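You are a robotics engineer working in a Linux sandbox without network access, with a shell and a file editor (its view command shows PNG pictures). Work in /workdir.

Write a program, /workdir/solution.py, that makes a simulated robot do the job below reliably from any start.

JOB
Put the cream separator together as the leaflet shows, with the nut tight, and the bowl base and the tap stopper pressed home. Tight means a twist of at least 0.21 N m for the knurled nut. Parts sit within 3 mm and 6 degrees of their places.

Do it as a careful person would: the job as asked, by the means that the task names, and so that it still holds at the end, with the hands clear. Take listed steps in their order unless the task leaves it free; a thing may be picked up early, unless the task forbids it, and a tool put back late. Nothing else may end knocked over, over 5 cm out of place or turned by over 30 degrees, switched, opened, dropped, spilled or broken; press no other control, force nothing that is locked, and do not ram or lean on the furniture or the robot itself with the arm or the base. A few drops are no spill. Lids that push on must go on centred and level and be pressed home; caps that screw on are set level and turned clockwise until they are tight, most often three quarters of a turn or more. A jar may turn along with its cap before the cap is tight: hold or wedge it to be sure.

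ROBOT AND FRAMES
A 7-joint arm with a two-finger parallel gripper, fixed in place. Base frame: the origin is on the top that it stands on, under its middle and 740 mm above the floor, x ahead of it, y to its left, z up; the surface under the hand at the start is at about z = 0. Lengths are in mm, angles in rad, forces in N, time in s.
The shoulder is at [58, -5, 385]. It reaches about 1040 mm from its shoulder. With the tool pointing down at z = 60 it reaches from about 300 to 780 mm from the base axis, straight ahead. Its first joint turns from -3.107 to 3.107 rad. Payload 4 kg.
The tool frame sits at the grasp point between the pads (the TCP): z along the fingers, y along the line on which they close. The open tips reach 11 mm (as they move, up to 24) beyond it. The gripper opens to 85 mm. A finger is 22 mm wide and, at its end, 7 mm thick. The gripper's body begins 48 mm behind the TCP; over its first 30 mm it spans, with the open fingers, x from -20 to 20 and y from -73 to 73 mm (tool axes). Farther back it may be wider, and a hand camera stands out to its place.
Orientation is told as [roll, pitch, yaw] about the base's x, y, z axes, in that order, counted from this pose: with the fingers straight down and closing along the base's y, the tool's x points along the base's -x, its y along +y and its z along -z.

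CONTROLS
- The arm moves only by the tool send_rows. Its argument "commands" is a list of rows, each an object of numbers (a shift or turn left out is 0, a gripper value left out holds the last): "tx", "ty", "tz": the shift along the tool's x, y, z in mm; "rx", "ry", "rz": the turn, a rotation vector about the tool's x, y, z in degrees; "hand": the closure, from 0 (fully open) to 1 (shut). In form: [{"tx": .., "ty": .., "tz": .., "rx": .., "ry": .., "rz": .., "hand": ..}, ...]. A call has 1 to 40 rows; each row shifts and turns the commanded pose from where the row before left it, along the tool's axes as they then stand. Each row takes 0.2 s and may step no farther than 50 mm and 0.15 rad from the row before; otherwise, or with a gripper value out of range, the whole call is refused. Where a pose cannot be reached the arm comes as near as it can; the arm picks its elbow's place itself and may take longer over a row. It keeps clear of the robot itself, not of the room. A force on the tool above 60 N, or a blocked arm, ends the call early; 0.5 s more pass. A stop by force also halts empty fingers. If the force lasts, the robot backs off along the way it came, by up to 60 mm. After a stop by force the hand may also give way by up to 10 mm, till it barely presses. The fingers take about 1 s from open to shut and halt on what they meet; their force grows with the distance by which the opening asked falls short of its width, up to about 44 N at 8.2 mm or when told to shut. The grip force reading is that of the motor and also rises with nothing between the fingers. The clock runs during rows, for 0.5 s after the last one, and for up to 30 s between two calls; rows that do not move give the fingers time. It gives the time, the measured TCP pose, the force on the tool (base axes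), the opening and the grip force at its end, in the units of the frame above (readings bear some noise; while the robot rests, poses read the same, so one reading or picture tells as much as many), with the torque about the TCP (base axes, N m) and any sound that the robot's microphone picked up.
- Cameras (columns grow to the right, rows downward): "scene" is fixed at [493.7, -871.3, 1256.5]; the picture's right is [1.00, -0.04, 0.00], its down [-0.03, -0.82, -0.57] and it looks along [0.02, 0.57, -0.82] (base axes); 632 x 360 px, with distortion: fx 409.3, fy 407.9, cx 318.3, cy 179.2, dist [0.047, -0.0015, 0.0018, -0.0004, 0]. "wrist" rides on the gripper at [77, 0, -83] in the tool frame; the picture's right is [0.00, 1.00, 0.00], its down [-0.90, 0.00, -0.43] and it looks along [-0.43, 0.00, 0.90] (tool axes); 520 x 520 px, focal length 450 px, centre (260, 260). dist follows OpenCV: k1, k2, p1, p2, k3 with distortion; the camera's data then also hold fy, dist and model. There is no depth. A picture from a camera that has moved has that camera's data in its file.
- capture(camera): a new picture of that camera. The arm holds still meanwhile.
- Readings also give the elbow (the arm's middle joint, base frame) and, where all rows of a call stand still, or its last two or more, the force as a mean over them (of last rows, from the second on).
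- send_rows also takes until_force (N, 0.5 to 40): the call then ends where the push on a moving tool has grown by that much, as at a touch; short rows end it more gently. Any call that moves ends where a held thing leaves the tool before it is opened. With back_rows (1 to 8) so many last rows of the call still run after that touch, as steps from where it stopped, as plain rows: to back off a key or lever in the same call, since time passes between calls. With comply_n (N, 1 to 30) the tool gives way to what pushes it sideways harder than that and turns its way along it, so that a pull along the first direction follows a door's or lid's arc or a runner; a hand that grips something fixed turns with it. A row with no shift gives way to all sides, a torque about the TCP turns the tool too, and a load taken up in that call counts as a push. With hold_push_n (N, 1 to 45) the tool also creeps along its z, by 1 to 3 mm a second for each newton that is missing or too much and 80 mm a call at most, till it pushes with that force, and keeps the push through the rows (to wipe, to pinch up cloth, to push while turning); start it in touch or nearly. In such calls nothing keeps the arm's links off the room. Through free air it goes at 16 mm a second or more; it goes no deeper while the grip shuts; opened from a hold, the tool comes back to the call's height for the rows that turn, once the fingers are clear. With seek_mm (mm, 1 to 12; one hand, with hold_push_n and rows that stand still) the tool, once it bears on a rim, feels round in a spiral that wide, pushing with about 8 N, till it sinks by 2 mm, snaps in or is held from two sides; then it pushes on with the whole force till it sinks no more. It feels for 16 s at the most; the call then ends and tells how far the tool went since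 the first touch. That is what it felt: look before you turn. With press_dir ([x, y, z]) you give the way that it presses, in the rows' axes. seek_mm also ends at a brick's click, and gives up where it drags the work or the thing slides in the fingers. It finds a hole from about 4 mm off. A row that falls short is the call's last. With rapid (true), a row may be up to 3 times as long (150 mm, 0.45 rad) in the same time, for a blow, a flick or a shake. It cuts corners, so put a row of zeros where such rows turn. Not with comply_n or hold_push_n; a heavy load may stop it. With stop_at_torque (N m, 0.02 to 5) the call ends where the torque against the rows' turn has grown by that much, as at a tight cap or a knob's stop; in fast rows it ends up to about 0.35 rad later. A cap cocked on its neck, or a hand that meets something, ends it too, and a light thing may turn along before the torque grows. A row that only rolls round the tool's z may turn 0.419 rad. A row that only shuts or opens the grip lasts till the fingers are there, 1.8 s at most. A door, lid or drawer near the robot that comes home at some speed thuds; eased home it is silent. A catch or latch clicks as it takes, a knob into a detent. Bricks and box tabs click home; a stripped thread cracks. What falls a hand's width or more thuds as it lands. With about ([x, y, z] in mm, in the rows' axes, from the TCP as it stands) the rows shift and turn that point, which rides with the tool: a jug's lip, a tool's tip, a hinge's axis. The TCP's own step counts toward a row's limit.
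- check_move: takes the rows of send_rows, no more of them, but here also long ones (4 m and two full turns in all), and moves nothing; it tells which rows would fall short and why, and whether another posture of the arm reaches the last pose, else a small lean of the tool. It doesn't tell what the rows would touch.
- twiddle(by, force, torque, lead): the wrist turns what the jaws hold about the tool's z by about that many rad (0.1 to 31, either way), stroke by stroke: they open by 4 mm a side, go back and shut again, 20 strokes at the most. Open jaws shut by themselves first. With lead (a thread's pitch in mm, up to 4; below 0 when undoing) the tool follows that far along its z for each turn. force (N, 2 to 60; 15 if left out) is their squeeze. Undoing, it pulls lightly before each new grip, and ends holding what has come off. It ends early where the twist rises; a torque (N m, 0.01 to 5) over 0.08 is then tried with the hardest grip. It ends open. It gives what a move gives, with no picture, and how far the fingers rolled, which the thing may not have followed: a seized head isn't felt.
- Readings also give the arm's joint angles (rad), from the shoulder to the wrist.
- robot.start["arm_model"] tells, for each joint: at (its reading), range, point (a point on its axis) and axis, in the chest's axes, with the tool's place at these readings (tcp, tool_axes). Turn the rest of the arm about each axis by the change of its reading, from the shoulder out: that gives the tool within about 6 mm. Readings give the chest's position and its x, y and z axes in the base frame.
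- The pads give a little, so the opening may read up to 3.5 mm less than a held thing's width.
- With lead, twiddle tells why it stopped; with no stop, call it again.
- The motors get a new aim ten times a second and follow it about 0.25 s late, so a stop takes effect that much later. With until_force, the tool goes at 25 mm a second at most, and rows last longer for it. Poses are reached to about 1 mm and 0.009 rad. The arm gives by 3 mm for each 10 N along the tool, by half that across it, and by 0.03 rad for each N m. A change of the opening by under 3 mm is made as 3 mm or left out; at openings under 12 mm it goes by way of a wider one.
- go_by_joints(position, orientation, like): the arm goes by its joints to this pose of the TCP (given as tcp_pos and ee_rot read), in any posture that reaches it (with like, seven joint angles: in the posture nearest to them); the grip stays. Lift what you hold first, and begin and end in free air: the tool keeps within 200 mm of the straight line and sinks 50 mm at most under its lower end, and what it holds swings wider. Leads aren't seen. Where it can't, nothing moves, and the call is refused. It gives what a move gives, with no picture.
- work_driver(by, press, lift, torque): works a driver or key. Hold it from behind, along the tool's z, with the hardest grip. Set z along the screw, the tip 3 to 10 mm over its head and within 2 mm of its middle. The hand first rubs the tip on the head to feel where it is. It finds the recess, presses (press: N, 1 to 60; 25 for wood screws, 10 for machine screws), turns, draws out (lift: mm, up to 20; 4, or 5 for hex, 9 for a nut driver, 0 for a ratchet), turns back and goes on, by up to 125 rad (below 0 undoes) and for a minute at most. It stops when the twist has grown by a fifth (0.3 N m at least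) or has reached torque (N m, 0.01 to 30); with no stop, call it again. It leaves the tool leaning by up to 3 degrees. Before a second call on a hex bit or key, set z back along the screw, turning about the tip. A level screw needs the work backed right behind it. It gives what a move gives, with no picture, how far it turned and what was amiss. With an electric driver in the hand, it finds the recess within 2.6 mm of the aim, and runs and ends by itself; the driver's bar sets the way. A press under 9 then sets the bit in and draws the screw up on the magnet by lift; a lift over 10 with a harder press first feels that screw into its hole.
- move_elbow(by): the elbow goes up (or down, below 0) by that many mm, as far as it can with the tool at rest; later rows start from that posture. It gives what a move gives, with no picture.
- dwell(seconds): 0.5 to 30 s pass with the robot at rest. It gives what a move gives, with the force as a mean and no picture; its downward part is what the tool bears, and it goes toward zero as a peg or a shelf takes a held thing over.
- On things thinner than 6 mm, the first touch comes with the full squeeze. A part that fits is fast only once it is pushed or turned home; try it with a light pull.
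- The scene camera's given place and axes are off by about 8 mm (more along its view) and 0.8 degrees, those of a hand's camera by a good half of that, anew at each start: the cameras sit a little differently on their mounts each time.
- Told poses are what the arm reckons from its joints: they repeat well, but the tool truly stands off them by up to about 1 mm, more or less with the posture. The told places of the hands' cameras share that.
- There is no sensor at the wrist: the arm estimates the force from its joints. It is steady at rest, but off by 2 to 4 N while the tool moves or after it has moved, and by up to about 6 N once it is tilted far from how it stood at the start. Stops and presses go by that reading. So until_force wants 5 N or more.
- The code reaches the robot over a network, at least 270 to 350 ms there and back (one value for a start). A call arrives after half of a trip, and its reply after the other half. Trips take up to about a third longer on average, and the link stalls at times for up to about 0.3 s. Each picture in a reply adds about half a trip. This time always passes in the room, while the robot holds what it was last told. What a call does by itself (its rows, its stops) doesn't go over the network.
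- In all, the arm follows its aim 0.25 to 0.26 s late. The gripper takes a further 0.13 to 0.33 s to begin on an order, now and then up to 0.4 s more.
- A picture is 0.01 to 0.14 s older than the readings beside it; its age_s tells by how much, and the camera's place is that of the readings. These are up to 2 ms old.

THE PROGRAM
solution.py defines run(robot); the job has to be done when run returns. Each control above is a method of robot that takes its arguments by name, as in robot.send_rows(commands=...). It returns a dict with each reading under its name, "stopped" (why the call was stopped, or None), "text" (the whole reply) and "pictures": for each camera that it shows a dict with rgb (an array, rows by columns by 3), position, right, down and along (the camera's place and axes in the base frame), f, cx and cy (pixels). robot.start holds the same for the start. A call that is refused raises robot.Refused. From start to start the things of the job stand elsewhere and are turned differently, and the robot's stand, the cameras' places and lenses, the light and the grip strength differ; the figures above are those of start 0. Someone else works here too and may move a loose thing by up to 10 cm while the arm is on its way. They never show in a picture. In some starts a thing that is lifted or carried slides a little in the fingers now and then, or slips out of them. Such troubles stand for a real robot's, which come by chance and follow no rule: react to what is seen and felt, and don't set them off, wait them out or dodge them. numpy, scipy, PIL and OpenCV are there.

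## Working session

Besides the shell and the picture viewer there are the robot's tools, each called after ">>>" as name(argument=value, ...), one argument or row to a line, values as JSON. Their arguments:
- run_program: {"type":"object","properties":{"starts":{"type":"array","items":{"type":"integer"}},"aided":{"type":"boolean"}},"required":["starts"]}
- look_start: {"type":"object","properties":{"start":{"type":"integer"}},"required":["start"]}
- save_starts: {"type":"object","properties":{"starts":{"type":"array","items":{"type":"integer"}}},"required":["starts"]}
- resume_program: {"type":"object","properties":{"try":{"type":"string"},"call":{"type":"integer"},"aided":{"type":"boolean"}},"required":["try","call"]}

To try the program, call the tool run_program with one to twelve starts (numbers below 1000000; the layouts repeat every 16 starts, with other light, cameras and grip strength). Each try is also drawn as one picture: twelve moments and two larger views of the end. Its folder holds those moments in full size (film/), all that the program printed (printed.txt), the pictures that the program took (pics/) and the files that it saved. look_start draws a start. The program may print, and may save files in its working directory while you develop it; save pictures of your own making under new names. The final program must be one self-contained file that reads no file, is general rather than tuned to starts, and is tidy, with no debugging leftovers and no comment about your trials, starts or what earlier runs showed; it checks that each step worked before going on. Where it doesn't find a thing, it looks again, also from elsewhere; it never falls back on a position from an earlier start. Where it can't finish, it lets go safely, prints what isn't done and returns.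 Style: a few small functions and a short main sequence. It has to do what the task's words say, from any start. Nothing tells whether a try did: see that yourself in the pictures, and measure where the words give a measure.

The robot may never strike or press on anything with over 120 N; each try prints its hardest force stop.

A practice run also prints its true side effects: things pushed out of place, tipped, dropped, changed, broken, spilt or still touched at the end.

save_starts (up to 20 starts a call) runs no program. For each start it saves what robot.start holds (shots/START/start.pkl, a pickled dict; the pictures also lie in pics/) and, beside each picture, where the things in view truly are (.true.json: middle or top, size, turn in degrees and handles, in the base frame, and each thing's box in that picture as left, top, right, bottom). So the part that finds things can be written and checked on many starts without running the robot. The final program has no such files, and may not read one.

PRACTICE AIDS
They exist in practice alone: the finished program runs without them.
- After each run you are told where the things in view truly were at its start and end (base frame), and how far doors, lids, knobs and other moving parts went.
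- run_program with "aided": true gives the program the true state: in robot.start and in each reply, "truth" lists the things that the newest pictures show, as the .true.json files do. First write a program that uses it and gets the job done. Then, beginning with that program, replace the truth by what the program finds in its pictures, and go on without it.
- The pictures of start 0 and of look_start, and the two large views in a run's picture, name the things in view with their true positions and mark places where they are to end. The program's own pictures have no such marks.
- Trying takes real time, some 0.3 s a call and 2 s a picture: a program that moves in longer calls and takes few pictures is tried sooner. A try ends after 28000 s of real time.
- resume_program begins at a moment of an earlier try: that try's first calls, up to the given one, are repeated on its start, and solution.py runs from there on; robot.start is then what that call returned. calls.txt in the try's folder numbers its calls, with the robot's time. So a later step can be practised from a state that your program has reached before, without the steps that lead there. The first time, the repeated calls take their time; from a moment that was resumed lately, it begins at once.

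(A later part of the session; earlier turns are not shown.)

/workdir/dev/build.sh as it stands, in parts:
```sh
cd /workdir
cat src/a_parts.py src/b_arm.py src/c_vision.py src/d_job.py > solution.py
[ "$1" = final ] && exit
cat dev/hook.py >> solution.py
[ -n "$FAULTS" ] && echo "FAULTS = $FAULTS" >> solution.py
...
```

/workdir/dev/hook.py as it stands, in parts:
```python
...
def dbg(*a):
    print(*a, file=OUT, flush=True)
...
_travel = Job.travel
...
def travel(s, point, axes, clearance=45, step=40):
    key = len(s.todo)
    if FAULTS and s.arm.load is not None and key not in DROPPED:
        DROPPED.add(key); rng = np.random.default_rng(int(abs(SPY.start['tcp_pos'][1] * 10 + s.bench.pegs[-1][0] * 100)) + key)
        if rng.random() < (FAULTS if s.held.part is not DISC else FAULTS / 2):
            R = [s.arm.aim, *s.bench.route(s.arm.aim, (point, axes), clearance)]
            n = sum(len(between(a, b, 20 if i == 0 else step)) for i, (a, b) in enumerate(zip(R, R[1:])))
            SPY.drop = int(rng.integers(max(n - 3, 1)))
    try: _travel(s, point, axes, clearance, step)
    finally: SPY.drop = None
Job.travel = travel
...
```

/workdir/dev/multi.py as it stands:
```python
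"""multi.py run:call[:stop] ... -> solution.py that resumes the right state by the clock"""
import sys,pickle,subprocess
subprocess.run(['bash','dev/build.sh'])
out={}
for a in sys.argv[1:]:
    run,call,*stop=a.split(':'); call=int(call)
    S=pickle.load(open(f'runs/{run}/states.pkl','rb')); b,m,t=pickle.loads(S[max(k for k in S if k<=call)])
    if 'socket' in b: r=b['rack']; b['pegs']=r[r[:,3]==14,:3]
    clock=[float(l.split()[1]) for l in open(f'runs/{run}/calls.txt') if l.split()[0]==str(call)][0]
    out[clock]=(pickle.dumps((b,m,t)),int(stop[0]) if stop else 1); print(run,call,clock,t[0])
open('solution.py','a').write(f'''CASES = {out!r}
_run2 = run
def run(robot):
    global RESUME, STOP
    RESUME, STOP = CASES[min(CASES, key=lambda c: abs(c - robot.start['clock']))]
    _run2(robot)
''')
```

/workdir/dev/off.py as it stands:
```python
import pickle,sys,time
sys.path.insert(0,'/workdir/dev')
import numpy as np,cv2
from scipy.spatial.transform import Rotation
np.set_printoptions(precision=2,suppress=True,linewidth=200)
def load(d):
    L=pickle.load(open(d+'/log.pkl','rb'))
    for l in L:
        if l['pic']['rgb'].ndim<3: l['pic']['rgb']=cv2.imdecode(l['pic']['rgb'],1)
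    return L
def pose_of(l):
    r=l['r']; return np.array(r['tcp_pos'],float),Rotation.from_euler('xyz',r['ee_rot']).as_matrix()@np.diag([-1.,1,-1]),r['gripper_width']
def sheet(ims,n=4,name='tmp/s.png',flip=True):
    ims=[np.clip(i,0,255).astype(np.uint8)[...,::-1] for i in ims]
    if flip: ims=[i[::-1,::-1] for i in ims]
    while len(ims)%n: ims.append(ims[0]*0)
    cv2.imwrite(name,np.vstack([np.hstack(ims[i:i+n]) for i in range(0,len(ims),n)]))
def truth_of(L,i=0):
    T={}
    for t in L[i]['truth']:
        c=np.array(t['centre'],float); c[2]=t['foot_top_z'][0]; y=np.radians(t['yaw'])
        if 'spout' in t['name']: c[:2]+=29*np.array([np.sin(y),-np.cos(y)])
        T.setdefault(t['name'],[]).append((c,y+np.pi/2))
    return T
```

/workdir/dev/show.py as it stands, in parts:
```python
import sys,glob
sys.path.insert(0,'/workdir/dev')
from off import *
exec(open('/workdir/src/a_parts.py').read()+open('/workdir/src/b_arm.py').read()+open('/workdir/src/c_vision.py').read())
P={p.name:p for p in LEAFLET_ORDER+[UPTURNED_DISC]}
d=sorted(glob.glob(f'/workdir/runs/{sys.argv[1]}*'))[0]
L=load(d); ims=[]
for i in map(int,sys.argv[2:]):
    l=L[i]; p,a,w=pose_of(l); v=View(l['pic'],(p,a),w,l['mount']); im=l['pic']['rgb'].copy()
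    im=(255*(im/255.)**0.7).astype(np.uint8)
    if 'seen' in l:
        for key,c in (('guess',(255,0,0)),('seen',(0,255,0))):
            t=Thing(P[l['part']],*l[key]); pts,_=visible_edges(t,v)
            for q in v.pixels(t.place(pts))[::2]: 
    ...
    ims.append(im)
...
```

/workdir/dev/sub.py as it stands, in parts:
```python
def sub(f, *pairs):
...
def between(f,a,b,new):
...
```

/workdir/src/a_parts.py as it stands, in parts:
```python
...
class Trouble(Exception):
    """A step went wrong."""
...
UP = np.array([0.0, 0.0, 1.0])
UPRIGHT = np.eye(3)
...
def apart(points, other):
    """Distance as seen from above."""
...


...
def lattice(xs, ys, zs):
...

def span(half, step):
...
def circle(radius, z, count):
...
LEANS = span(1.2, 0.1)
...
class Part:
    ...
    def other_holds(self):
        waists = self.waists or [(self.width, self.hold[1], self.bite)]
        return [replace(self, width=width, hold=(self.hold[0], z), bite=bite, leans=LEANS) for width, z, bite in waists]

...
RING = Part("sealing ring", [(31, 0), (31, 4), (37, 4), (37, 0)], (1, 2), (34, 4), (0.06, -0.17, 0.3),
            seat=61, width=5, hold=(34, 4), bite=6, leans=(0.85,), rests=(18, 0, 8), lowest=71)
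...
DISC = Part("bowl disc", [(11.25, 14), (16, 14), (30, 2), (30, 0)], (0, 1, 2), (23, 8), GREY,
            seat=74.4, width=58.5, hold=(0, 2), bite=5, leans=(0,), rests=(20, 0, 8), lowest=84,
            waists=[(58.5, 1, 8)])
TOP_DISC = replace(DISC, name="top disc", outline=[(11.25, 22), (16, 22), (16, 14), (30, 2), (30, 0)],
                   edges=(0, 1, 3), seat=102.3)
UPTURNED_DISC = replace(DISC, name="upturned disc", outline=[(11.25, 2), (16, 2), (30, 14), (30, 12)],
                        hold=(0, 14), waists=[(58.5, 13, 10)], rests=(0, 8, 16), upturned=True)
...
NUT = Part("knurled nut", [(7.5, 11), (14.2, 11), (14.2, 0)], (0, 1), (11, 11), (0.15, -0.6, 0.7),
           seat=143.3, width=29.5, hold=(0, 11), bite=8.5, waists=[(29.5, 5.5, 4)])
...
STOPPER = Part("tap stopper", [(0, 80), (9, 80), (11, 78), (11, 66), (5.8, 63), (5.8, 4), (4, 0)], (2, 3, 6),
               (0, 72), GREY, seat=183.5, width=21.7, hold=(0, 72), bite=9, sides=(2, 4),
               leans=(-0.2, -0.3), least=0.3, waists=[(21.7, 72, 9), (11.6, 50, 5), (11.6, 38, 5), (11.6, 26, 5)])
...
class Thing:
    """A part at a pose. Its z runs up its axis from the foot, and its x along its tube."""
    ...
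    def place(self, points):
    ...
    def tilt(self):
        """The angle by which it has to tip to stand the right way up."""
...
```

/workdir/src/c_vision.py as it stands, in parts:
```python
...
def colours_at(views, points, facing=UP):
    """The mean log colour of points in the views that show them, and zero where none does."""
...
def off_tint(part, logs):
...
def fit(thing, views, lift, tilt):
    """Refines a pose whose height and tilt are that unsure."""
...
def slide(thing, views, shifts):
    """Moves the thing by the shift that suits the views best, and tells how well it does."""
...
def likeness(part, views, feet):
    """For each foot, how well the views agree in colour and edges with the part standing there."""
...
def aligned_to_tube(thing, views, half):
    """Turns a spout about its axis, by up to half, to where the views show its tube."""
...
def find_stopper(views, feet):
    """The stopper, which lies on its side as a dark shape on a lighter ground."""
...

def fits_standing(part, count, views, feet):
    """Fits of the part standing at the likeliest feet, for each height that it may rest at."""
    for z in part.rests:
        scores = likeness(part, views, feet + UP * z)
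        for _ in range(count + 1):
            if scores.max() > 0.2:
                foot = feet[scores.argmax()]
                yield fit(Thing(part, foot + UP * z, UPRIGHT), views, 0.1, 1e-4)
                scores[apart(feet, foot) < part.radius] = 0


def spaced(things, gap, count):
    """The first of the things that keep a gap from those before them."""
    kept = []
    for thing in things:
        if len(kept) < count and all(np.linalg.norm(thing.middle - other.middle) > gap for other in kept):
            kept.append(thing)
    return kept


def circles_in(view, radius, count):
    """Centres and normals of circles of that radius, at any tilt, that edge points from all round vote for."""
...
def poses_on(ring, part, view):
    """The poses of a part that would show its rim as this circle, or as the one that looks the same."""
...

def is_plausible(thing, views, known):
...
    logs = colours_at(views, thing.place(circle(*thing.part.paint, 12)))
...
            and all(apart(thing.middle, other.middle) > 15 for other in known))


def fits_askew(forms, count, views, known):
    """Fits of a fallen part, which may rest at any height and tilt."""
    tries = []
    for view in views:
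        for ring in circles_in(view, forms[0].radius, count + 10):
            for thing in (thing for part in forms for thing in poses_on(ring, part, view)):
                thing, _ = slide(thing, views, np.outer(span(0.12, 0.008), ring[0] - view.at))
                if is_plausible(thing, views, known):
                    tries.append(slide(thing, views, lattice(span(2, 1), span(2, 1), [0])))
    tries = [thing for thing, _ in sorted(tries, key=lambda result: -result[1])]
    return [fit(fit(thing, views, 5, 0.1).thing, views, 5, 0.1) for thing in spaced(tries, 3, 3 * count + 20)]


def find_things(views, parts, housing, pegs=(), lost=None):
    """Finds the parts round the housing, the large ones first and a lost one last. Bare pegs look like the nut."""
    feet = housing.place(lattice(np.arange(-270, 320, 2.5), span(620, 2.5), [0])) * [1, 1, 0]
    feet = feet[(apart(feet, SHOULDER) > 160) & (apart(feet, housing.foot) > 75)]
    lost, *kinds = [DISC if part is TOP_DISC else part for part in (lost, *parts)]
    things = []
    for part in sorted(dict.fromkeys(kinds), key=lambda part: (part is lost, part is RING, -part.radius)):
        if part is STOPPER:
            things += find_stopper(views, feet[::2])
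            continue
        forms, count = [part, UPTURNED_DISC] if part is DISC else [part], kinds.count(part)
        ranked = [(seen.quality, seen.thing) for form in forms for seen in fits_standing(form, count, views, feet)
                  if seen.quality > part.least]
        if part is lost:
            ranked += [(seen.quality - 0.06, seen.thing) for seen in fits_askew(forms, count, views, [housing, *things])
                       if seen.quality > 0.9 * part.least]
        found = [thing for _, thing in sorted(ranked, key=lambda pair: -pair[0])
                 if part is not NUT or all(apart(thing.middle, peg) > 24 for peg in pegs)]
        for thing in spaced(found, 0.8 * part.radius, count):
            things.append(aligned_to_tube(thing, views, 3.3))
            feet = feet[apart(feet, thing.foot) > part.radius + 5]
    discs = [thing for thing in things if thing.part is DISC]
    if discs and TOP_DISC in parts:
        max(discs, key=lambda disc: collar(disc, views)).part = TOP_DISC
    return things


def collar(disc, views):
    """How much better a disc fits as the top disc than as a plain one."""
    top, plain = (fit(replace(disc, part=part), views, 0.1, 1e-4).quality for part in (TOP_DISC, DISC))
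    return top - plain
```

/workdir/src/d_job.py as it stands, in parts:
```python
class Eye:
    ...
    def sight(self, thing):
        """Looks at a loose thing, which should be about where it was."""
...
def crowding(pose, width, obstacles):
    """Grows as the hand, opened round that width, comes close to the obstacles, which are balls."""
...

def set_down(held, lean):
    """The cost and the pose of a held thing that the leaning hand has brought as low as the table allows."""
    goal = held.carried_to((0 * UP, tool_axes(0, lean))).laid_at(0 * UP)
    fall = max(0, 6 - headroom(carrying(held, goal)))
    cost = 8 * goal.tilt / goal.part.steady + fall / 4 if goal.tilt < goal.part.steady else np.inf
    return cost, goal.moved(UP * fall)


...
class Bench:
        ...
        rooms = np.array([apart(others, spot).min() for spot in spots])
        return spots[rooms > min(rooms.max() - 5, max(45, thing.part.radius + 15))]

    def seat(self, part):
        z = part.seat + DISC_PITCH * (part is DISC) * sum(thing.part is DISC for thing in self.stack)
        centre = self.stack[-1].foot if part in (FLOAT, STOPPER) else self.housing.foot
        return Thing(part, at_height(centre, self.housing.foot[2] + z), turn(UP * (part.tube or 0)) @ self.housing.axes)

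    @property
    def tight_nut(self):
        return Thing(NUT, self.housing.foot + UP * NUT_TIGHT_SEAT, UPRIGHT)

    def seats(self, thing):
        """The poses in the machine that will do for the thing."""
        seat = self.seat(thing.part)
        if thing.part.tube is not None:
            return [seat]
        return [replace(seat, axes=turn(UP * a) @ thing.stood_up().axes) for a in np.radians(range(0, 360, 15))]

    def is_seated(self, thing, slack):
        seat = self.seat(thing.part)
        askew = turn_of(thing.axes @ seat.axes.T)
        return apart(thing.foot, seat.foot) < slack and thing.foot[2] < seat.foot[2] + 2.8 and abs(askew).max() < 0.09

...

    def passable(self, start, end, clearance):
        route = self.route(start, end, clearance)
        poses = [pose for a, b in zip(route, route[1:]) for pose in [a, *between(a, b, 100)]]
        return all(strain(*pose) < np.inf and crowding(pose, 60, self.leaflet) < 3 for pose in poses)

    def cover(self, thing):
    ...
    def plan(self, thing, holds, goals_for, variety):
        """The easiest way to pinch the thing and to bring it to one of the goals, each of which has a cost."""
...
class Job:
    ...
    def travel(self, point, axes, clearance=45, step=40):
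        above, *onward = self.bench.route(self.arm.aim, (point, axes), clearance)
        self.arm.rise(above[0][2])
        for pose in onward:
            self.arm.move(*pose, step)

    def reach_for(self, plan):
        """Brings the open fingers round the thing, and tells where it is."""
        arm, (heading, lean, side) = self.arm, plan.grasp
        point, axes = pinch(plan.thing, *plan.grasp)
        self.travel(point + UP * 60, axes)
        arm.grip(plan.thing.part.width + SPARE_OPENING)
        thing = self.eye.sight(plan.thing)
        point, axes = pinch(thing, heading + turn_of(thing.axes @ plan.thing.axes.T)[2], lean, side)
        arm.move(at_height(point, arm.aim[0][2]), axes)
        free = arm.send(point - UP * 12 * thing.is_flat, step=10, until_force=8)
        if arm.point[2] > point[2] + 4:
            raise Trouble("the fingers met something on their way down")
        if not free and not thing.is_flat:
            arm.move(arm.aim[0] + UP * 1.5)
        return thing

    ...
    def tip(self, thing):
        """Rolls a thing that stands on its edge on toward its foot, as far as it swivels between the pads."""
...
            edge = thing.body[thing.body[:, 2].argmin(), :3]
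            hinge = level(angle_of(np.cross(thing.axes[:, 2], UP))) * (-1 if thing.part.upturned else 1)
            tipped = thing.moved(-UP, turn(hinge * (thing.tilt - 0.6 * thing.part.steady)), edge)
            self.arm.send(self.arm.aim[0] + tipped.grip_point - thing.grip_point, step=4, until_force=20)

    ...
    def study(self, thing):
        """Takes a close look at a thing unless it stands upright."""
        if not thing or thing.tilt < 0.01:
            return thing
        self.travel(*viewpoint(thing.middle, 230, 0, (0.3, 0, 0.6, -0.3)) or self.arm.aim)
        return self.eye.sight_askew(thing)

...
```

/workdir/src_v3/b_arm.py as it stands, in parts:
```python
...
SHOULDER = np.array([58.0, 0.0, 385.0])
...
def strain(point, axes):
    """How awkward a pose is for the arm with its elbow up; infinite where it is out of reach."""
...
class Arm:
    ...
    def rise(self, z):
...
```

View /workdir/tmp/s.png

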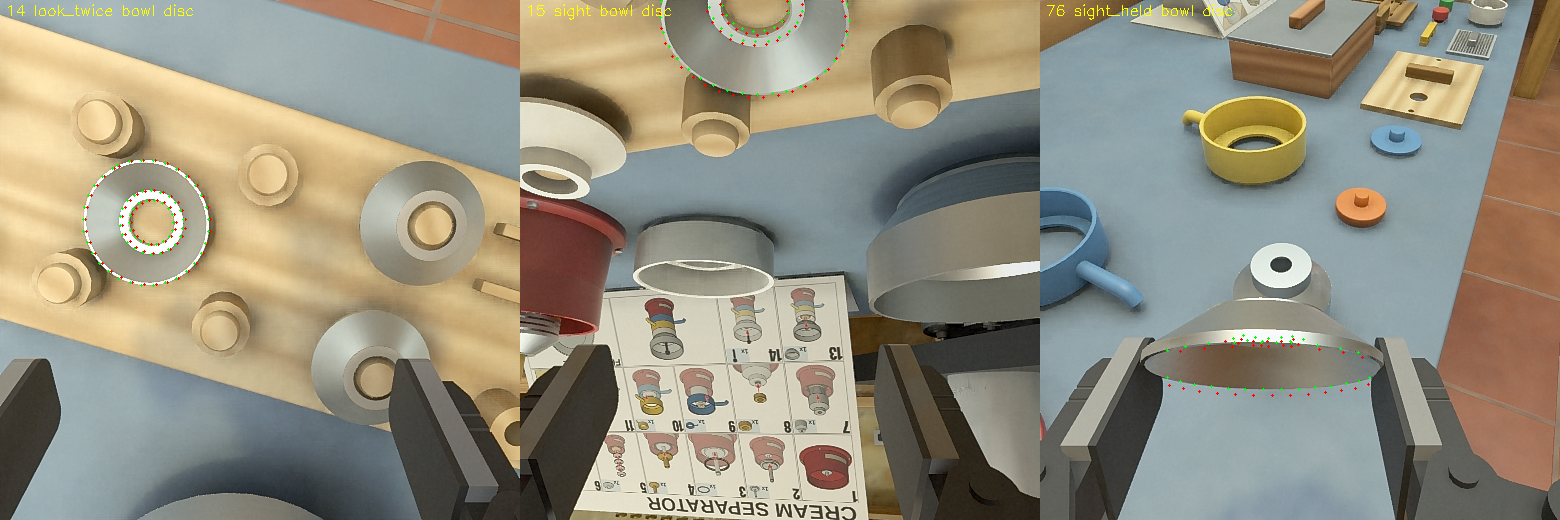

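```bash
cd /workdir; cat > tmp/e.py <<'E'
import sys; sys.path.insert(0,'dev')
from sub import *
sub('a_parts.py',('''        return [replace(self, width=width, hold=(self.hold[0], z), bite=bite, leans=LEANS) for width, z, bite in waists]''',
'''        return [replace(self, width=width, hold=(self.hold[0], z), bite=bite, leans=LEANS, least=0.3)
                for width, z, bite in waists]'''))
sub('c_vision.py',('''            ranked += [(seen.quality - 0.06, seen.thing) for seen in fits_askew(forms, count, views, [housing, *things])
                       if seen.quality > 0.9 * part.least]
''','''            ranked += [(seen.found / (seen.due + 80) - 0.3 * seen.thing.is_level, seen.thing)
                       for seen in fits_askew(forms, count, views, [housing, *things]) if seen.quality > 0.45]
'''))
E
python3 tmp/e.py; python3 dev/multi.py 040_start45:318 040_start37:519 041_start57:518 040_start38:235:3; (python3 tmp/a.py 0 > tmp/a0.txt 2>&1; python3 tmp/a.py 1 > tmp/a1.txt 2>&1) > /dev/null 2>&1 &
```

```text
040_start45 318 700.5 ('P', 'bowl disc')
040_start37 519 1007.8 ('P', 'knurled nut')
041_start57 518 1083.5 ('P', 'tap stopper')
040_start38 235 472.9 ('P', 'bowl disc')
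```

>>> resume_program(
  try="040_start45",
  call=318,
  aided=true,
)

```text
start 45: the program ran to its end; ended at 1410 s after 268 calls; force stops 0; side effects: none; picture: runs/049_start45/film.png
truly, at the start (base frame, mm): sealing ring middle [311.0, -415.0, 20.0], turned 47.0 degrees; milk distributor middle [601.0, -9.0, 28.0], turned 39.0 degrees; bowl disc middle [368.0, -362.0, 27.0], turned 47.0 degrees; bowl disc middle [422.0, -305.0, 27.0], turned 47.0 degrees; bowl disc middle [475.0, -248.0, 27.0], turned 47.0 degrees; bowl disc middle [529.0, -191.0, 27.0], turned 47.0 degrees; bowl disc middle [313.0, -310.0, 27.0], turned 47.0 degrees; bowl disc middle [366.0, -253.0, 27.0], turned 47.0 degrees; bowl disc middle [420.0, -196.0, 27.0], turned 47.0 degrees; top disc middle [473.0, -139.0, 31.0], turned 47.0 degrees; bowl hood middle [818.0, 141.0, 34.0], turned -44.0 degrees; milk spout middle [565.0, 189.0, 21.0], turned 31.0 degrees; cream spout middle [716.0, 369.0, 23.0], turned -136.0 degrees; float chamber middle [389.0, 32.0, 19.0], turned -113.0 degrees; float middle [915.0, 185.0, 12.0], turned -72.0 degrees; milk tank middle [243.0, -153.0, 37.0], turned 63.0 degrees
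truly, at the end (base frame, mm): sealing ring middle [514.0, 45.0, 63.0], turned 93.0 degrees; milk distributor middle [513.0, 46.0, 94.0], turned 41.0 degrees; bowl disc middle [368.0, -361.0, 27.0], turned 47.0 degrees; bowl disc middle [421.0, -304.0, 27.0], turned 47.0 degrees; bowl disc middle [514.0, 46.0, 89.0], turned 49.0 degrees; bowl disc middle [513.0, 46.0, 81.0], turned 63.0 degrees; bowl disc middle [313.0, -309.0, 27.0], turned 47.0 degrees; bowl disc middle [514.0, 46.0, 93.0], turned -52.0 degrees; bowl disc middle [513.0, 46.0, 85.0], turned 47.0 degrees; top disc middle [473.0, -139.0, 31.0], turned 47.0 degrees; bowl hood middle [818.0, 141.0, 34.0], turned -44.0 degrees; milk spout middle [564.0, 191.0, 21.0], turned 32.0 degrees; cream spout middle [716.0, 369.0, 23.0], turned -136.0 degrees; float chamber middle [389.0, 32.0, 19.0], turned -113.0 degrees; float middle [915.0, 185.0, 12.0], turned -72.0 degrees; milk tank middle [242.0, -153.0, 37.0], turned 63.0 degrees
bowl disc: it is not where it was
bowl disc: it is not where it was
bowl disc: it is not where it was
bowl disc: it is not where it was
```

>>> resume_program(
  try="040_start37",
  call=519,
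  aided=true,
)

```text
start 37: the program ran to its end; ended at 1704 s after 285 calls; force stops 3, the hardest at 75 N; side effects: none; picture: runs/050_start37/film.png
truly, at the start (base frame, mm): sealing ring middle [322.0, -406.0, 20.0], turned 45.0 degrees; milk distributor middle [607.0, -45.0, 28.0], turned 57.0 degrees; bowl disc middle [381.0, -355.0, 27.0], turned 45.0 degrees; bowl disc middle [436.0, -300.0, 27.0], turned 45.0 degrees; bowl disc middle [491.0, -244.0, 27.0], turned 45.0 degrees; bowl disc middle [546.0, -189.0, 27.0], turned 45.0 degrees; bowl disc middle [327.0, -301.0, 27.0], turned 45.0 degrees; bowl disc middle [382.0, -246.0, 27.0], turned 45.0 degrees; bowl disc middle [437.0, -191.0, 27.0], turned 45.0 degrees; top disc middle [492.0, -136.0, 31.0], turned 45.0 degrees; bowl hood middle [853.0, 114.0, 34.0], turned 31.0 degrees; milk spout middle [666.0, 166.0, 21.0], turned 51.0 degrees; cream spout middle [769.0, 283.0, 23.0], turned -124.0 degrees; float chamber middle [377.0, -67.0, 19.0], turned -23.0 degrees; float middle [939.0, 184.0, 12.0], turned 120.0 degrees; milk tank middle [229.0, -168.0, 37.0], turned 43.0 degrees
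truly, at the end (base frame, mm): sealing ring middle [513.0, 45.0, 63.0], turned 94.0 degrees; bowl hood middle [513.0, 46.0, 99.0], turned 30.0 degrees; milk spout middle [666.0, 166.0, 21.0], turned 51.0 degrees; cream spout middle [769.0, 283.0, 23.0], turned -124.0 degrees; float chamber middle [377.0, -67.0, 19.0], turned -23.0 degrees; float middle [939.0, 184.0, 12.0], turned 120.0 degrees; milk tank middle [229.0, -168.0, 37.0], turned 43.0 degrees; bowl base middle [513.0, 46.0, 99.0], turned 51.0 degrees; knurled nut middle [513.0, 46.0, 139.0], turned 47.0 degrees; tap stopper middle [529.0, -295.0, 9.0], turned -30.0 degrees
knurled nut: it is not where it was
knurled nut: the arm did not get where it was sent
knurled nut: it is not where it was
knurled nut: the arm did not get where it was sent
knurled nut: the fingers missed it
knurled nut: it is not where it was
knurled nut: it is not where it was
knurled nut: it is not where it was
Stopped: the knurled nut could not be put in. Not done: knurled nut, milk spout, cream spout, float chamber, float, milk tank, tap stopper.
```

>>> resume_program(
  try="041_start57",
  call=518,
  aided=true,
)

```text
start 57: the program ran to its end; ended at 1219 s after 57 calls; force stops 0; side effects: none; picture: runs/051_start57/film.png
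truly, at the start (base frame, mm): sealing ring middle [328.0, -419.0, 20.0], turned 44.0 degrees; milk distributor middle [684.0, -30.0, 28.0], turned -157.0 degrees; bowl disc middle [387.0, -368.0, 27.0], turned 44.0 degrees; bowl disc middle [443.0, -314.0, 27.0], turned 44.0 degrees; bowl disc middle [499.0, -259.0, 27.0], turned 44.0 degrees; bowl disc middle [555.0, -205.0, 27.0], turned 44.0 degrees; bowl disc middle [334.0, -314.0, 27.0], turned 44.0 degrees; bowl disc middle [390.0, -259.0, 27.0], turned 44.0 degrees; bowl disc middle [446.0, -205.0, 27.0], turned 44.0 degrees; top disc middle [502.0, -151.0, 31.0], turned 44.0 degrees; bowl hood middle [749.0, 42.0, 34.0], turned 46.0 degrees; milk spout middle [578.0, 173.0, 21.0], turned 38.0 degrees; cream spout middle [724.0, 274.0, 23.0], turned 44.0 degrees; float chamber middle [393.0, 0.0, 19.0], turned 116.0 degrees; float middle [888.0, 300.0, 12.0], turned -56.0 degrees; milk tank middle [229.0, -144.0, 37.0], turned 35.0 degrees
truly, at the end (base frame, mm): milk spout middle [504.0, 18.0, 92.0], turned 164.0 degrees; cream spout middle [539.0, 60.0, 128.0], turned -61.0 degrees; float chamber middle [513.0, 46.0, 162.0], turned 146.0 degrees; milk tank middle [512.0, 48.0, 210.0], turned 168.0 degrees; tap stopper middle [512.0, 48.0, 223.0], turned -86.0 degrees; cream separator leaflet middle [290.0, 227.0, 133.0], turned 46.0 degrees
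```

```bash
cd /workdir; cat tmp/a0.txt tmp/a1.txt | sed 's/np.float64//g; s/array//g; s/(.tap stopper.[^)]*)[^)]*))//'; for r in runs/049_* runs/05[01]_*; do echo "### $r"; grep -v "seated NONE" $r/dev.txt | cut -c1-200; done
```

```text
036_start24 115 bowl disc 180 47s 13/13 [, ('upturned disc', ([-0.,  0.,  0.]), 180, (0.86))]
040_start32 29 sealing ring 33 43s 18/18 [('bowl disc', ([ 12., -17.,   5.]), 0, (0.69)), , ('sealing ring', ([ 2., -1., -1.]), 31, (0.68))]
040_start35 62 bowl disc 55 47s 13/13 [, ('upturned disc', ([   4., -444.,  -10.]), 103, (0.69))]
040_start36 97 bowl disc 161 45s 14/14 [, ('upturned disc', ([ 0., -0.,  1.]), 158, (0.91))]
040_start36 128 bowl disc 180 45s 14/14 [, ('upturned disc', ([-1., -1.,  0.]), 180, (0.95))]
040_start38 62 bowl disc 30 47s 13/13 [, ('bowl disc', ([  2., -80.,   1.]), 29, (0.85)), ('bowl disc', ([0., 0., 1.]), 30, (0.82))]
040_start41 45 milk distributor 112 47s 17/17 [, ('milk distributor', ([1., 1., 1.]), 112, (0.65))]
040_start45 108 bowl disc 134 46s 10/10 [, ('upturned disc', ([-0.,  1.,  0.]), 133, (0.53))]
036_start24 136 bowl disc 180 44s 13/13 [, ('upturned disc', ([-0., -0.,  0.]), 180, (0.87))]
040_start32 41 sealing ring 33 40s 18/18 [('bowl disc', ([ 12., -17.,   5.]), 0, (0.65)), , ('sealing ring', ([ 2., -1., -2.]), 31, (0.67))]
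040_start36 84 bowl disc 161 43s 14/14 [, ('upturned disc', ([-0., -1., -1.]), 164, (0.93))]
040_start36 107 bowl disc 180 43s 14/14 [, ('upturned disc', ([ 0., -1.,  0.]), 180, (0.91))]
040_start38 41 bowl disc 30 46s 15/15 [, ('bowl disc', ([0., 0., 1.]), 30, (0.73))]
040_start41 33 milk distributor 112 47s 17/17 [, ('milk distributor', ([ 1.,  0., -1.]), 112, (0.71))]
040_start44 100 bowl disc 180 48s 12/12 [, ('upturned disc', ([1., 0., 0.]), 180, (0.9))]
040_start45 88 bowl disc 134 48s 13/13 [, ('upturned disc', ([0., 0., 1.]), 133, (0.57))]
### runs/049_start45
== bowl disc #0 t=0 real=646 cpu=1
  [0] #4 loose NONE q=0.15/0.15 d=[-0.9 -0.7 -0. ] turn=[-0. -0. -0.] at=[ 365.1 -252.2   20. ] err [ 46.1 -40.2   9. ] tilt 134
!! bowl disc: it is not where it was
loose 13/13 owl disc[ 421 -304   20] owl disc[ 368 -360   20] owl disc[ 312 -308   20] top disc[ 473 -138   20] ned disc[ 315 -209   13]/133
  [14] #42 askew q=0.63/0.66 d=[0.1 0.6 1.4] turn=[-2.  -1.3  0.9] at=[ 314.9 -208.9   14. ] 
  [15] #45 loose q=0.66/0.66 d=[ 0.3 -0.2 -0. ] turn=[-0.2 -0.1  0.1] at=[ 315.2 -209.1   13.9] 
  picked cost=18.1 swing=0.09 lean=0.10 side=1 hold=13 w=59.6 goal=[698.9 152.9  59.8] tilt=1.17 fall=29
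  [16] #53 held q=0.66/0.77 d=[-0.2  0.6  0.2] turn=[-0. -0.  0.] at=[702.4 147.2 223.4] 
  lowered ok swing=1.84 lean=-1.11 dz=-4.4 miss=[ 0.4 -0.1]
loose 13/13 owl disc[ 421 -304   20] owl disc[ 368 -360   20] owl disc[ 312 -308   20] top disc[ 473 -138   20] ned disc[717  95   0]/180
  [26] #84 askew q=0.96/0.96 d=[0.2 0.6 2.4] turn=[-0.3  0.5 -0. ] at=[716.6  95.1   2.5] 
  [27] #87 loose NONE q=0.00/0.00 d=[0. 0. 0.] turn=[0. 0. 0.] at=[716.6  95.1   2.5] 
!! bowl disc: it is not where it was
    #110 go_b [[520.0, 0.0, 380.0], [0, 0, 3.141592653589793], [0, 0.3, 0, 1.6, 0, 1.25, 0]] p=[520.1, -0.6, 379.7] F=[0.9, 0.1, -0.7] w=85.1   [0.082, 0.382, 0.124, 1.468, -0.047, 1.293, 0.051] None
loose 13/13 owl disc[ 312 -308   20] owl disc[ 368 -360   20] owl disc[ 421 -304   20] ned disc[717  95   0]/180 top disc[ 473 -138   20]
  [41] #127 askew q=0.96/0.96 d=[ 0.2 -0.1  2.4] turn=[-0.2  0.6  0. ] at=[716.7  94.9   2.5] 
  [42] #130 loose NONE q=0.00/0.00 d=[0. 0. 0.] turn=[0. 0. 0.] at=[716.7  94.9   2.5] 
!! bowl disc: it is not where it was
loose 13/13 owl disc[ 368 -361   20] owl disc[ 421 -304   20] owl disc[ 313 -309   20] ned disc[717  94   0]/180 top disc[ 473 -138   20]
  [56] #167 askew q=0.97/0.97 d=[-0.3  0.8  3. ] turn=[-0.1  0.5 -0. ] at=[716.5  95.2   3.1] 
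  [57] #170 loose NONE q=0.00/0.00 d=[0. 0. 0.] turn=[0. 0. 0.] at=[716.5  95.2   3.1] 
!! bowl disc: it is not where it was
loose 13/13 owl disc[ 313 -308   20] owl disc[ 421 -304   20] owl disc[ 368 -360   20] ned disc[717  95   0]/180 top disc[ 473 -138   20]
  [71] #207 askew q=0.96/0.96 d=[-0.3  0.4  2.4] turn=[-0.2  0.5 -0. ] at=[716.6  95.2   2.5] 
  [72] #210 loose q=0.59/0.59 d=[-0.9 -0.8 -0. ] turn=[-0.  0. -0.] at=[715.8  94.4   2.5] 
  picked cost=11.2 swing=-2.47 lean=-0.70 side=1 hold=13 w=59.6 goal=[698.9 152.9  30.6] tilt=1.23 fall=0
  [73] #218 held q=0.55/0.55 d=[-0.6  3.2  0. ] turn=[-0.  0. -0.] at=[698.6 162.  200.7] 
    #220 send [7] p=[697.9, 131.9, 29.7] F=[4.7, -0.8, 2.4] w=59.6    stopped in row 18: force
  lowered ok swing=1.29 lean=1.20 dz=0.3 miss=[-0.3  1. ]
loose 13/13 owl disc[ 368 -360   20] owl disc[ 313 -308   20] owl disc[ 422 -304   20] owl disc[699 121   0] top disc[ 473 -138   20]
  [82] #246 loose q=0.82/0.82 d=[-0.2  0.3  0. ] turn=[0. 0. 0.] at=[698.5 121.    0. ] err [-0.5  0.   0. ] tilt 0
    #248 send [8] p=[699.9, 122.6, 17.8] F=[0.1, 1.0, 4.9] w=64.5    stopped in row 19: force
  picked cost=1.1 swing=-1.20 lean=0.00 side=1 hold=2 w=59.6
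  [83] #254 held q=0.76/0.81 d=[ 0.5  0.6 -0. ] turn=[-0.  0.  0.] at=[513.   46.8 174. ] err [0.  0.8 0. ] tilt 0
    #256 send [7] p=[513.3, 45.5, 104.7] F=[0.8, 1.5, 0.3] w=59.6    stopped in row 10: force
  lowered ok swing=-0.07 lean=-0.00 dz=-0.4 miss=[ 0.9 -0.5]
  [85] #264 seated q=0.69/0.70 d=[ 0.6 -0.4  0.4] turn=[-0.   0.1  0. ] at=[513.1  46.2  86.5] err [-0.9  0.2  0.5] tilt 0
end #268 t=1409.7 real=1595 cpu=325
### runs/050_start37
== knurled nut #0 t=0 real=1082 cpu=1
  [0] #4 loose NONE q=0.33/0.33 d=[-0.1  1.3 -0. ] turn=[-0.  0.  0.] at=[ 264.2 -349.8    0. ] 
!! knurled nut: it is not where it was
loose 7/7 rled nut[-252  136   11]/33
    #37 send [] p=[139.4, 266.2, 238.7] F=[1.6, -4.3, 21.2] w=85.6    stopped in row 17: the force on the tool passed its limit at 75 N (the readings are from after the stop)
    #38 send [] p=[97.7, 266.0, 241.1] F=[1.1, -2.7, 3.3] w=85.2    stopped in row 3: the force on the tool passed its limit at 71 N (the readings are from after the stop)
    short: [-253.4  137.6  140. ] at [ 31.2 241.  222.2] q=[0.88, 0.27, -1.05, 2.47, 0.67, 0.52, -0.5] clock: 1104.4
tcp_pos: [31.2, 241.0, 222.2]
ee_rot: [0.089, 0.092, -1.159]
ft_force: [0.2, -0.3, 2.6]
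moment: [0.08, 0.13, 0.07]
gripper_width: 85.2
grip_force: 0.3
joint angles: [0.876, 0.272, -1.049
!! knurled nut: the arm did not get where it was sent
loose 7/7 rled nut[814 263  50]/82
  [26] #74 askew q=0.41/0.56 d=[ 1.9  0.7 -3.1] turn=[ 0.9 -0.7 -0.6] at=[816.2 263.2  47. ] 
  [27] #77 loose NONE q=0.18/0.18 d=[-1.7 -6.1 -0. ] turn=[ 0.2 -0.1  0. ] at=[814.5 257.1  47. ] 
!! knurled nut: it is not where it was
loose 7/7 rled nut[245 164  18]/75
    #112 send [] p=[256.4, 166.0, 153.9] F=[4.5, -2.4, 6.1] w=85.6    stopped in row 1: the force on the tool passed its limit at 71 N (the readings are from after the stop)
    short: [248.5 161.  143.1] at [254.4 166.8 154.1] q=[0.54, 0.44, -0.16, 2.46, 0.17, 0.23, -0.14] clock: 1287.2
tcp_pos: [254.4, 166.8, 154.1]
ee_rot: [-0.028, 0.017, -2.431]
ft_force: [29.7, -23.3, 42.3]
moment: [1.77, 3.09, -0.6]
gripper_width: 85.6
grip_force: 0.3
joint angles: [0.543, 0.435, -
!! knurled nut: the arm did not get where it was sent
loose 7/7 rled nut[818 261  40]/83
  [53] #148 askew q=0.51/0.56 d=[-2.5 -5.2  3.1] turn=[ 7.2 -4.6 -0.8] at=[816.2 255.4  44.3] 
  [54] #151 loose q=0.87/0.87 d=[ 0.2 -0.9 -0. ] turn=[ 0.6 -0.4 -0.2] at=[816.4 254.4  44.4] 
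!! knurled nut: the fingers missed it
loose 7/7 rled nut[940 -84  21]/88
  [68] #191 askew NONE q=0.31/0.39 d=[15.7  9.7 -4. ] turn=[ 3.2 -3.2  2.8] at=[955.3 -74.2  17.9] 
!! knurled nut: it is not where it was
loose 7/7 rled nut[556  23  36]/94
  [82] #226 askew q=0.54/0.60 d=[-9.4  9.4  4. ] turn=[1.2 2.7 1.6] at=[546.5  31.8  40.1] 
  [83] #229 loose NONE q=0.13/0.13 d=[-12.9   5.7  -0. ] turn=[ 0.  0. -0.] at=[533.6  37.4  40.1] 
!! knurled nut: it is not where it was
loose 7/7 rled nut[ 305 -428   19]/87
  [97] #266 askew q=0.16/0.54 d=[ 0.4  0.1 -4.8] turn=[-6.3  6.  -1.3] at=[ 305.8 -428.4   12.9] 
  [98] #269 loose NONE q=0.11/0.11 d=[ 0.3  0.5 -0. ] turn=[0. 0. 0.] at=[ 306.1 -427.9   12.9] 
!! knurled nut: it is not where it was
!! Stopped: the knurled nut could not be put in. Not done: knurled nut, milk spout, cream spout, float chamber, float, milk tank, tap stopper.
end #285 t=1703.6 real=1901 cpu=297
### runs/051_start57
== tap stopper #0 t=0 real=1677 cpu=1
  [1] #7 askew q=0.70/0.70 d=[-0.5  8.3  0.2] turn=[-1.  -0.2  2.6] at=[ 177.9 -358.     6.8] err [ 0.  -0.1  0.3] tilt 86
  [2] #10 loose q=0.70/0.70 d=[-0.2  0.1 -0. ] turn=[0.1 0.  0. ] at=[ 177.7 -357.9    6.7] err [-0.1 -0.   0.3] tilt 86
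  picked cost=6.4 swing=-0.28 lean=0.00 side=1 hold=26 w=11.5 goal=[670.6 199.9   8.4] tilt=1.49 fall=-0
  [3] #18 held q=0.50/0.59 d=[-0.1  0.8  0. ] turn=[ 0.1  0.  -0. ] at=[678.9 161.6 271.1] err [-0.2  0.4  0.3] tilt 85
    #20 send [7] p=[672.8, 184.1, 28.2] F=[-1.4, -1.3, 1.4] w=11.5    stopped in row 28: force
  lowered ok swing=-1.63 lean=-0.02 dz=1.6 miss=[-1.1 -1.1]
    #21 send [20] p=[673.4, 184.8, 27.6] F=[-1.5, -1.1, 1.1] w=12.0    stopped in row 5: force
  [5] #29 askew q=0.65/0.65 d=[ 1.6 -0.8 -0. ] turn=[-0.4 -0.  -0.9] at=[680.2 159.9   5.7] err [-0.3  0.9 -0.4] tilt 85
  [6] #32 loose q=0.68/0.68 d=[-0.4  0.2 -0. ] turn=[-0.1 -0.   0.1] at=[679.9 160.1   5.8] err [-0.6  1.1 -0.3] tilt 85
  picked cost=2.0 swing=1.53 lean=-0.30 side=1 hold=72 w=21.6
  [7] #39 held q=0.49/0.62 d=[ 0.8  0.5 -7.5] turn=[0.  0.5 0. ] at=[513.5  47.3 259. ] err [-0.3  0.1 -2. ] tilt 1
    #42 send [7] p=[510.5, 29.7, 269.1] F=[-4.6, -2.5, 3.8] w=21.6    stopped in row 8: force
  lowered ok swing=1.49 lean=1.19 dz=-2.1 miss=[-0.4  0.4]
  [9] #49 seated q=0.47/0.47 d=[-1.1  0.5  0.1] turn=[ 0.1 -0.3  0. ] at=[512.2  48.  183.9] err [ 0.  -0.  -0.1] tilt 0
    #53 send [40] p=[513.5, 48.2, 286.9] F=[-0.3, -0.6, 1.1] w=0.0 snap   stopped in row 7: force
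end #57 t=1218.4 real=1836 cpu=11
```

```bash
cd /workdir; ls runs | tail -4; ls runs/050_start37 runs/050_start37/film | head -30; python3 dev/show.py 050_start37 26 27 54
```

```text
048_start44
049_start45
050_start37
051_start57
runs/050_start37:
calls.txt
dev.txt
film
film.png
log.pkl
pics
printed.txt
solution.py
states.pkl

runs/050_start37/film:
00_0s.png
01_45s.png
02_126s.png
03_182s.png
04_258s.png
05_356s.png
06_543s.png
07_765s.png
08_949s.png
09_1112s.png
10_1476s.png
11_1704s.png
```

View /workdir/runs/050_start37/film.png

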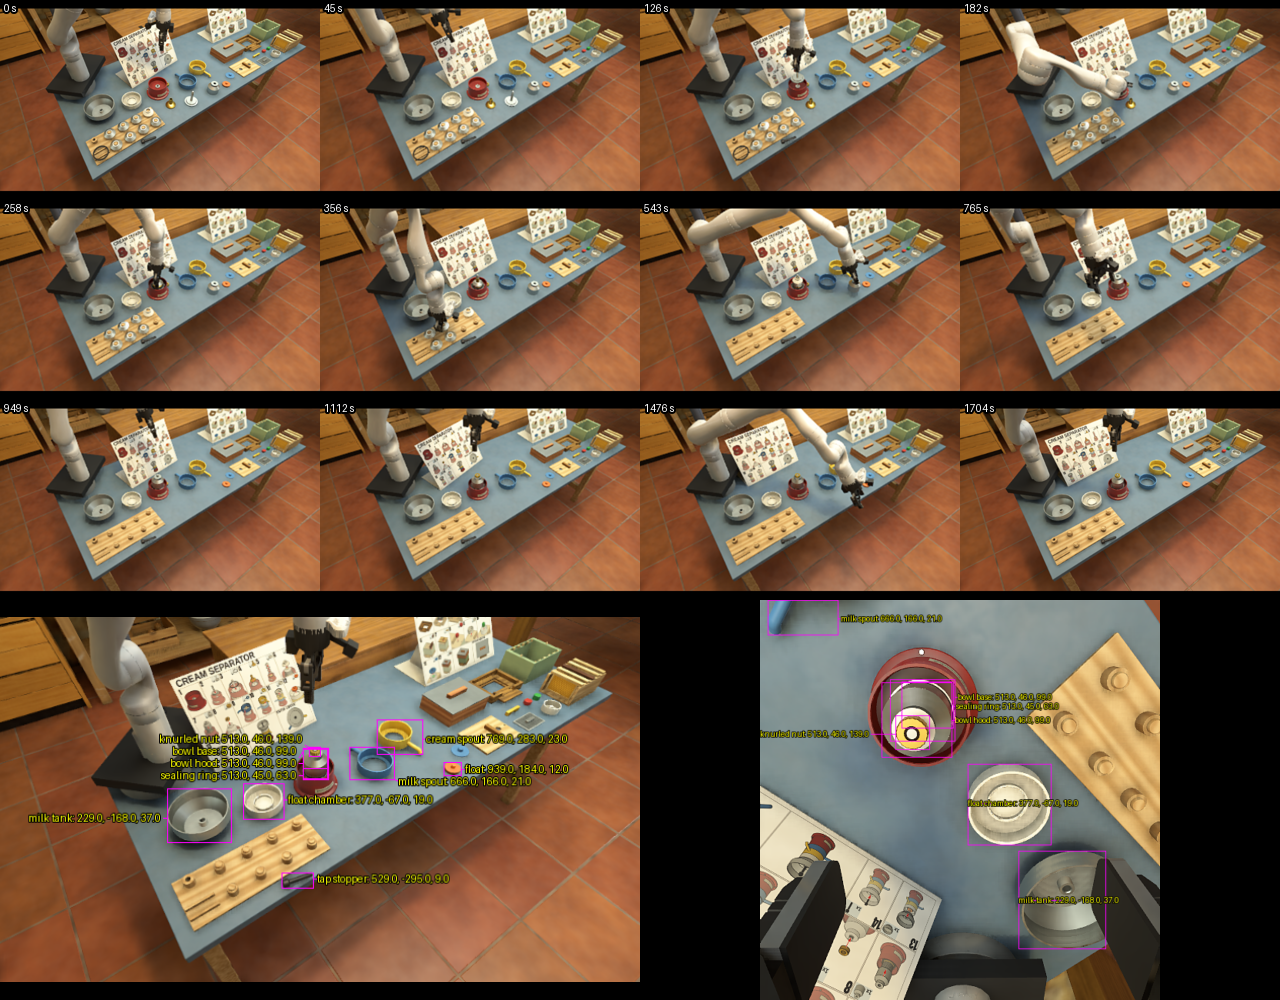

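```bash
cd /workdir; cat > tmp/e.py <<'E'
import sys; sys.path.insert(0,'dev')
from sub import *
sub('a_parts.py',('''        return [replace(self, width=width, hold=(self.hold[0], z), bite=bite, leans=LEANS, least=0.3)
                for width, z, bite in waists]''',
'''        return [replace(self, width=width, hold=(self.hold[0], z), bite=bite, leans=LEANS) for width, z, bite in waists]'''),
('''    @property
    def is_level(self):
        return np.sin(self.tilt) < 0.2
''','''    @property
    def is_level(self):
        return np.sin(self.tilt) < 0.2

    @property
    def is_askew(self):
        return np.sin(self.tilt) > 0.01
'''))
between('c_vision.py','def is_plausible','def collar','''def is_plausible(thing, views, known):
    """The thing has its colour there, rests on or near the table, and is not in the place of another."""
    logs = colours_at(views, thing.place(circle(*thing.part.paint, 12)))
    return (np.median(off_tint(thing.part, logs)) < 1.2 and -10 < thing.bottom < 45
            and all(apart(thing.middle, other.middle) > 15 for other in known))


def find_standing(forms, count, views, feet):
    """Scores and poses of a part standing at the likeliest feet, for each height that it may rest at."""
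    for part, z in ((part, z) for part in forms for z in part.rests):
        scores = likeness(part, views, feet + UP * z)
        for _ in range(count + 1):
            if scores.max() > 0.2:
                foot = feet[scores.argmax()]
                seen = fit(Thing(part, foot + UP * z, UPRIGHT), views, 0.1, 1e-4)
                scores[apart(feet, foot) < part.radius] = 0
                if seen.quality > part.least:
                    yield seen.quality, seen.thing


def find_fallen(forms, count, views, table, known):
    """Scores and poses of a part that may rest at any height and tilt."""
    tries = []
    for view in views:
        for ring in circles_in(view, forms[0].radius, count + 10):
            for thing in (thing for part in forms for thing in poses_on(ring, part, view)):
                thing, _ = slide(thing, views, np.outer(span(0.12, 0.008), ring[0] - view.at))
                if is_plausible(thing, views, known) and apart(table, thing.middle).min() < 5:
                    tries.append(slide(thing, views, lattice(span(2, 1), span(2, 1), [0])))
    tries = [thing for thing, _ in sorted(tries, key=lambda result: -result[1])]
    for thing in spaced(tries, 3, 3 * count + 20):
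        seen = fit(fit(thing, views, 5, 0.1).thing, views, 5, 0.1)
        score = seen.found / (seen.due + 80)
        if score > 0.36:
            yield score - 0.3 * seen.thing.is_level, seen.thing


def find_things(views, parts, housing, pegs=(), lost=None):
    """Finds the parts round the housing, the large ones first and a lost one last. Bare pegs look like the nut."""
    table = housing.place(lattice(np.arange(-270, 320, 2.5), span(620, 2.5), [0])) * [1, 1, 0]
    feet = table = table[(apart(table, SHOULDER) > 160) & (apart(table, housing.foot) > 75)]
    lost, *kinds = [DISC if part is TOP_DISC else part for part in (lost, *parts)]
    things = []
    for part in sorted(dict.fromkeys(kinds), key=lambda part: (part is lost, part is RING, -part.radius)):
        if part is STOPPER:
            things += find_stopper(views, feet[::2])
            continue
        forms, count = [part, UPTURNED_DISC] if part is DISC else [part], kinds.count(part)
        ranked = list(find_standing(forms, count, views, feet))
        if part is NUT:
            ranked = [(score, nut) for score, nut in ranked if all(apart(nut.foot, peg) > 24 for peg in pegs)]
        elif part is lost:
            ranked += find_fallen(forms, count, views, table, things)
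        for thing in spaced([thing for _, thing in sorted(ranked, key=lambda pair: -pair[0])], 0.8 * part.radius, count):
            things.append(aligned_to_tube(thing, views, 3.3))
            feet = feet[apart(feet, thing.foot) > part.radius + 5]
    discs = [thing for thing in things if thing.part is DISC]
    if discs and TOP_DISC in parts:
        max(discs, key=lambda disc: collar(disc, views)).part = TOP_DISC
    return things


''')
between('c_vision.py','def fits_standing','def spaced','')
sub('d_job.py',
("        thing = self.eye.sight(plan.thing)\n","        thing = self.eye.sight(plan.thing) if lean > -0.45 else plan.thing\n"),
("if not thing or thing.tilt < 0.01:","if not thing or not thing.is_askew:"),
("if thing.tilt > 0.7 * thing.part.steady and thing.bottom < 3 and thing.part is not STOPPER:","if 0.7 < thing.tilt / thing.part.steady < 1.2 and thing.bottom < 3:"),
('''    def passable(self, start, end, clearance):
        route = self.route(start, end, clearance)
        poses = [pose for a, b in zip(route, route[1:]) for pose in [a, *between(a, b, 100)]]
        return all(strain(*pose) < np.inf and crowding(pose, 60, self.leaflet) < 3 for pose in poses)
''','''    def meets_leaflet(self, route):
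        return any(crowding(pose, 60, self.leaflet) > 3 for pose in poses_along(route))

    def passable(self, start, end, clearance):
        route = self.route(start, end, clearance)
        return all(strain(*pose) < np.inf for pose in poses_along(route)) and not self.meets_leaflet(route)
'''),
('''def set_down(''','''def poses_along(route):
    return [pose for a, b in zip(route, route[1:]) for pose in [a, *between(a, b, 100)]]


def set_down('''),
('''        above, *onward = self.bench.route(self.arm.aim, (point, axes), clearance)
        self.arm.rise(above[0][2])
        for pose in onward:
''','''        route = self.bench.route(self.arm.aim, (point, axes), clearance)
        if self.bench.meets_leaflet(route):
            raise Trouble("the leaflet is in the way")
        self.arm.rise(route[0][0][2])
        for pose in route[1:]:
'''))
s=open('dev/hook.py').read()
s=s.replace('''    try: _travel(s, point, axes, clearance, step)
''','''    c = max(crowding(p, 60, s.bench.leaflet) for p in poses_along(s.bench.route(s.arm.aim, (point, axes), clearance)))
    if c > 0.05: dbg(f"    leaflet {c:.2f} {sys._getframe(1).f_code.co_name} {s.arm.aim[0]} -> {point}")
    try: _travel(s, point, axes, clearance, step)
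''')
open('dev/hook.py','w').write(s)
E
python3 tmp/e.py; python3 dev/multi.py 040_start37:519:1 040_start38:235:3; (python3 tmp/a.py 0 > tmp/a0.txt 2>&1; python3 tmp/a.py 1 > tmp/a1.txt 2>&1) > /dev/null 2>&1 &
```

```text
040_start37 519 1007.8 ('P', 'knurled nut')
040_start38 235 472.9 ('P', 'bowl disc')
```

>>> resume_program(
  try="040_start37",
  call=519,
  aided=true,
)

```text
start 37: the program ran to its end; ended at 1404 s after 152 calls; force stops 0; side effects: none; picture: runs/052_start37/film.png
truly, at the start (base frame, mm): sealing ring middle [322.0, -406.0, 20.0], turned 45.0 degrees; milk distributor middle [607.0, -45.0, 28.0], turned 57.0 degrees; bowl disc middle [381.0, -355.0, 27.0], turned 45.0 degrees; bowl disc middle [436.0, -300.0, 27.0], turned 45.0 degrees; bowl disc middle [491.0, -244.0, 27.0], turned 45.0 degrees; bowl disc middle [546.0, -189.0, 27.0], turned 45.0 degrees; bowl disc middle [327.0, -301.0, 27.0], turned 45.0 degrees; bowl disc middle [382.0, -246.0, 27.0], turned 45.0 degrees; bowl disc middle [437.0, -191.0, 27.0], turned 45.0 degrees; top disc middle [492.0, -136.0, 31.0], turned 45.0 degrees; bowl hood middle [853.0, 114.0, 34.0], turned 31.0 degrees; milk spout middle [666.0, 166.0, 21.0], turned 51.0 degrees; cream spout middle [769.0, 283.0, 23.0], turned -124.0 degrees; float chamber middle [377.0, -67.0, 19.0], turned -23.0 degrees; float middle [939.0, 184.0, 12.0], turned 120.0 degrees; milk tank middle [229.0, -168.0, 37.0], turned 43.0 degrees
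truly, at the end (base frame, mm): sealing ring middle [513.0, 45.0, 63.0], turned 94.0 degrees; bowl hood middle [513.0, 46.0, 99.0], turned 30.0 degrees; milk spout middle [666.0, 166.0, 21.0], turned 51.0 degrees; cream spout middle [769.0, 283.0, 23.0], turned -124.0 degrees; float chamber middle [377.0, -67.0, 19.0], turned -23.0 degrees; float middle [939.0, 184.0, 12.0], turned 120.0 degrees; milk tank middle [229.0, -168.0, 37.0], turned 43.0 degrees; bowl base middle [513.0, 46.0, 99.0], turned 51.0 degrees; knurled nut middle [513.0, 46.0, 139.0], turned -13.0 degrees; tap stopper middle [529.0, -295.0, 9.0], turned -30.0 degrees; cream separator leaflet middle [396.0, 270.0, 133.0], turned 54.0 degrees
knurled nut: it is not where it was
```

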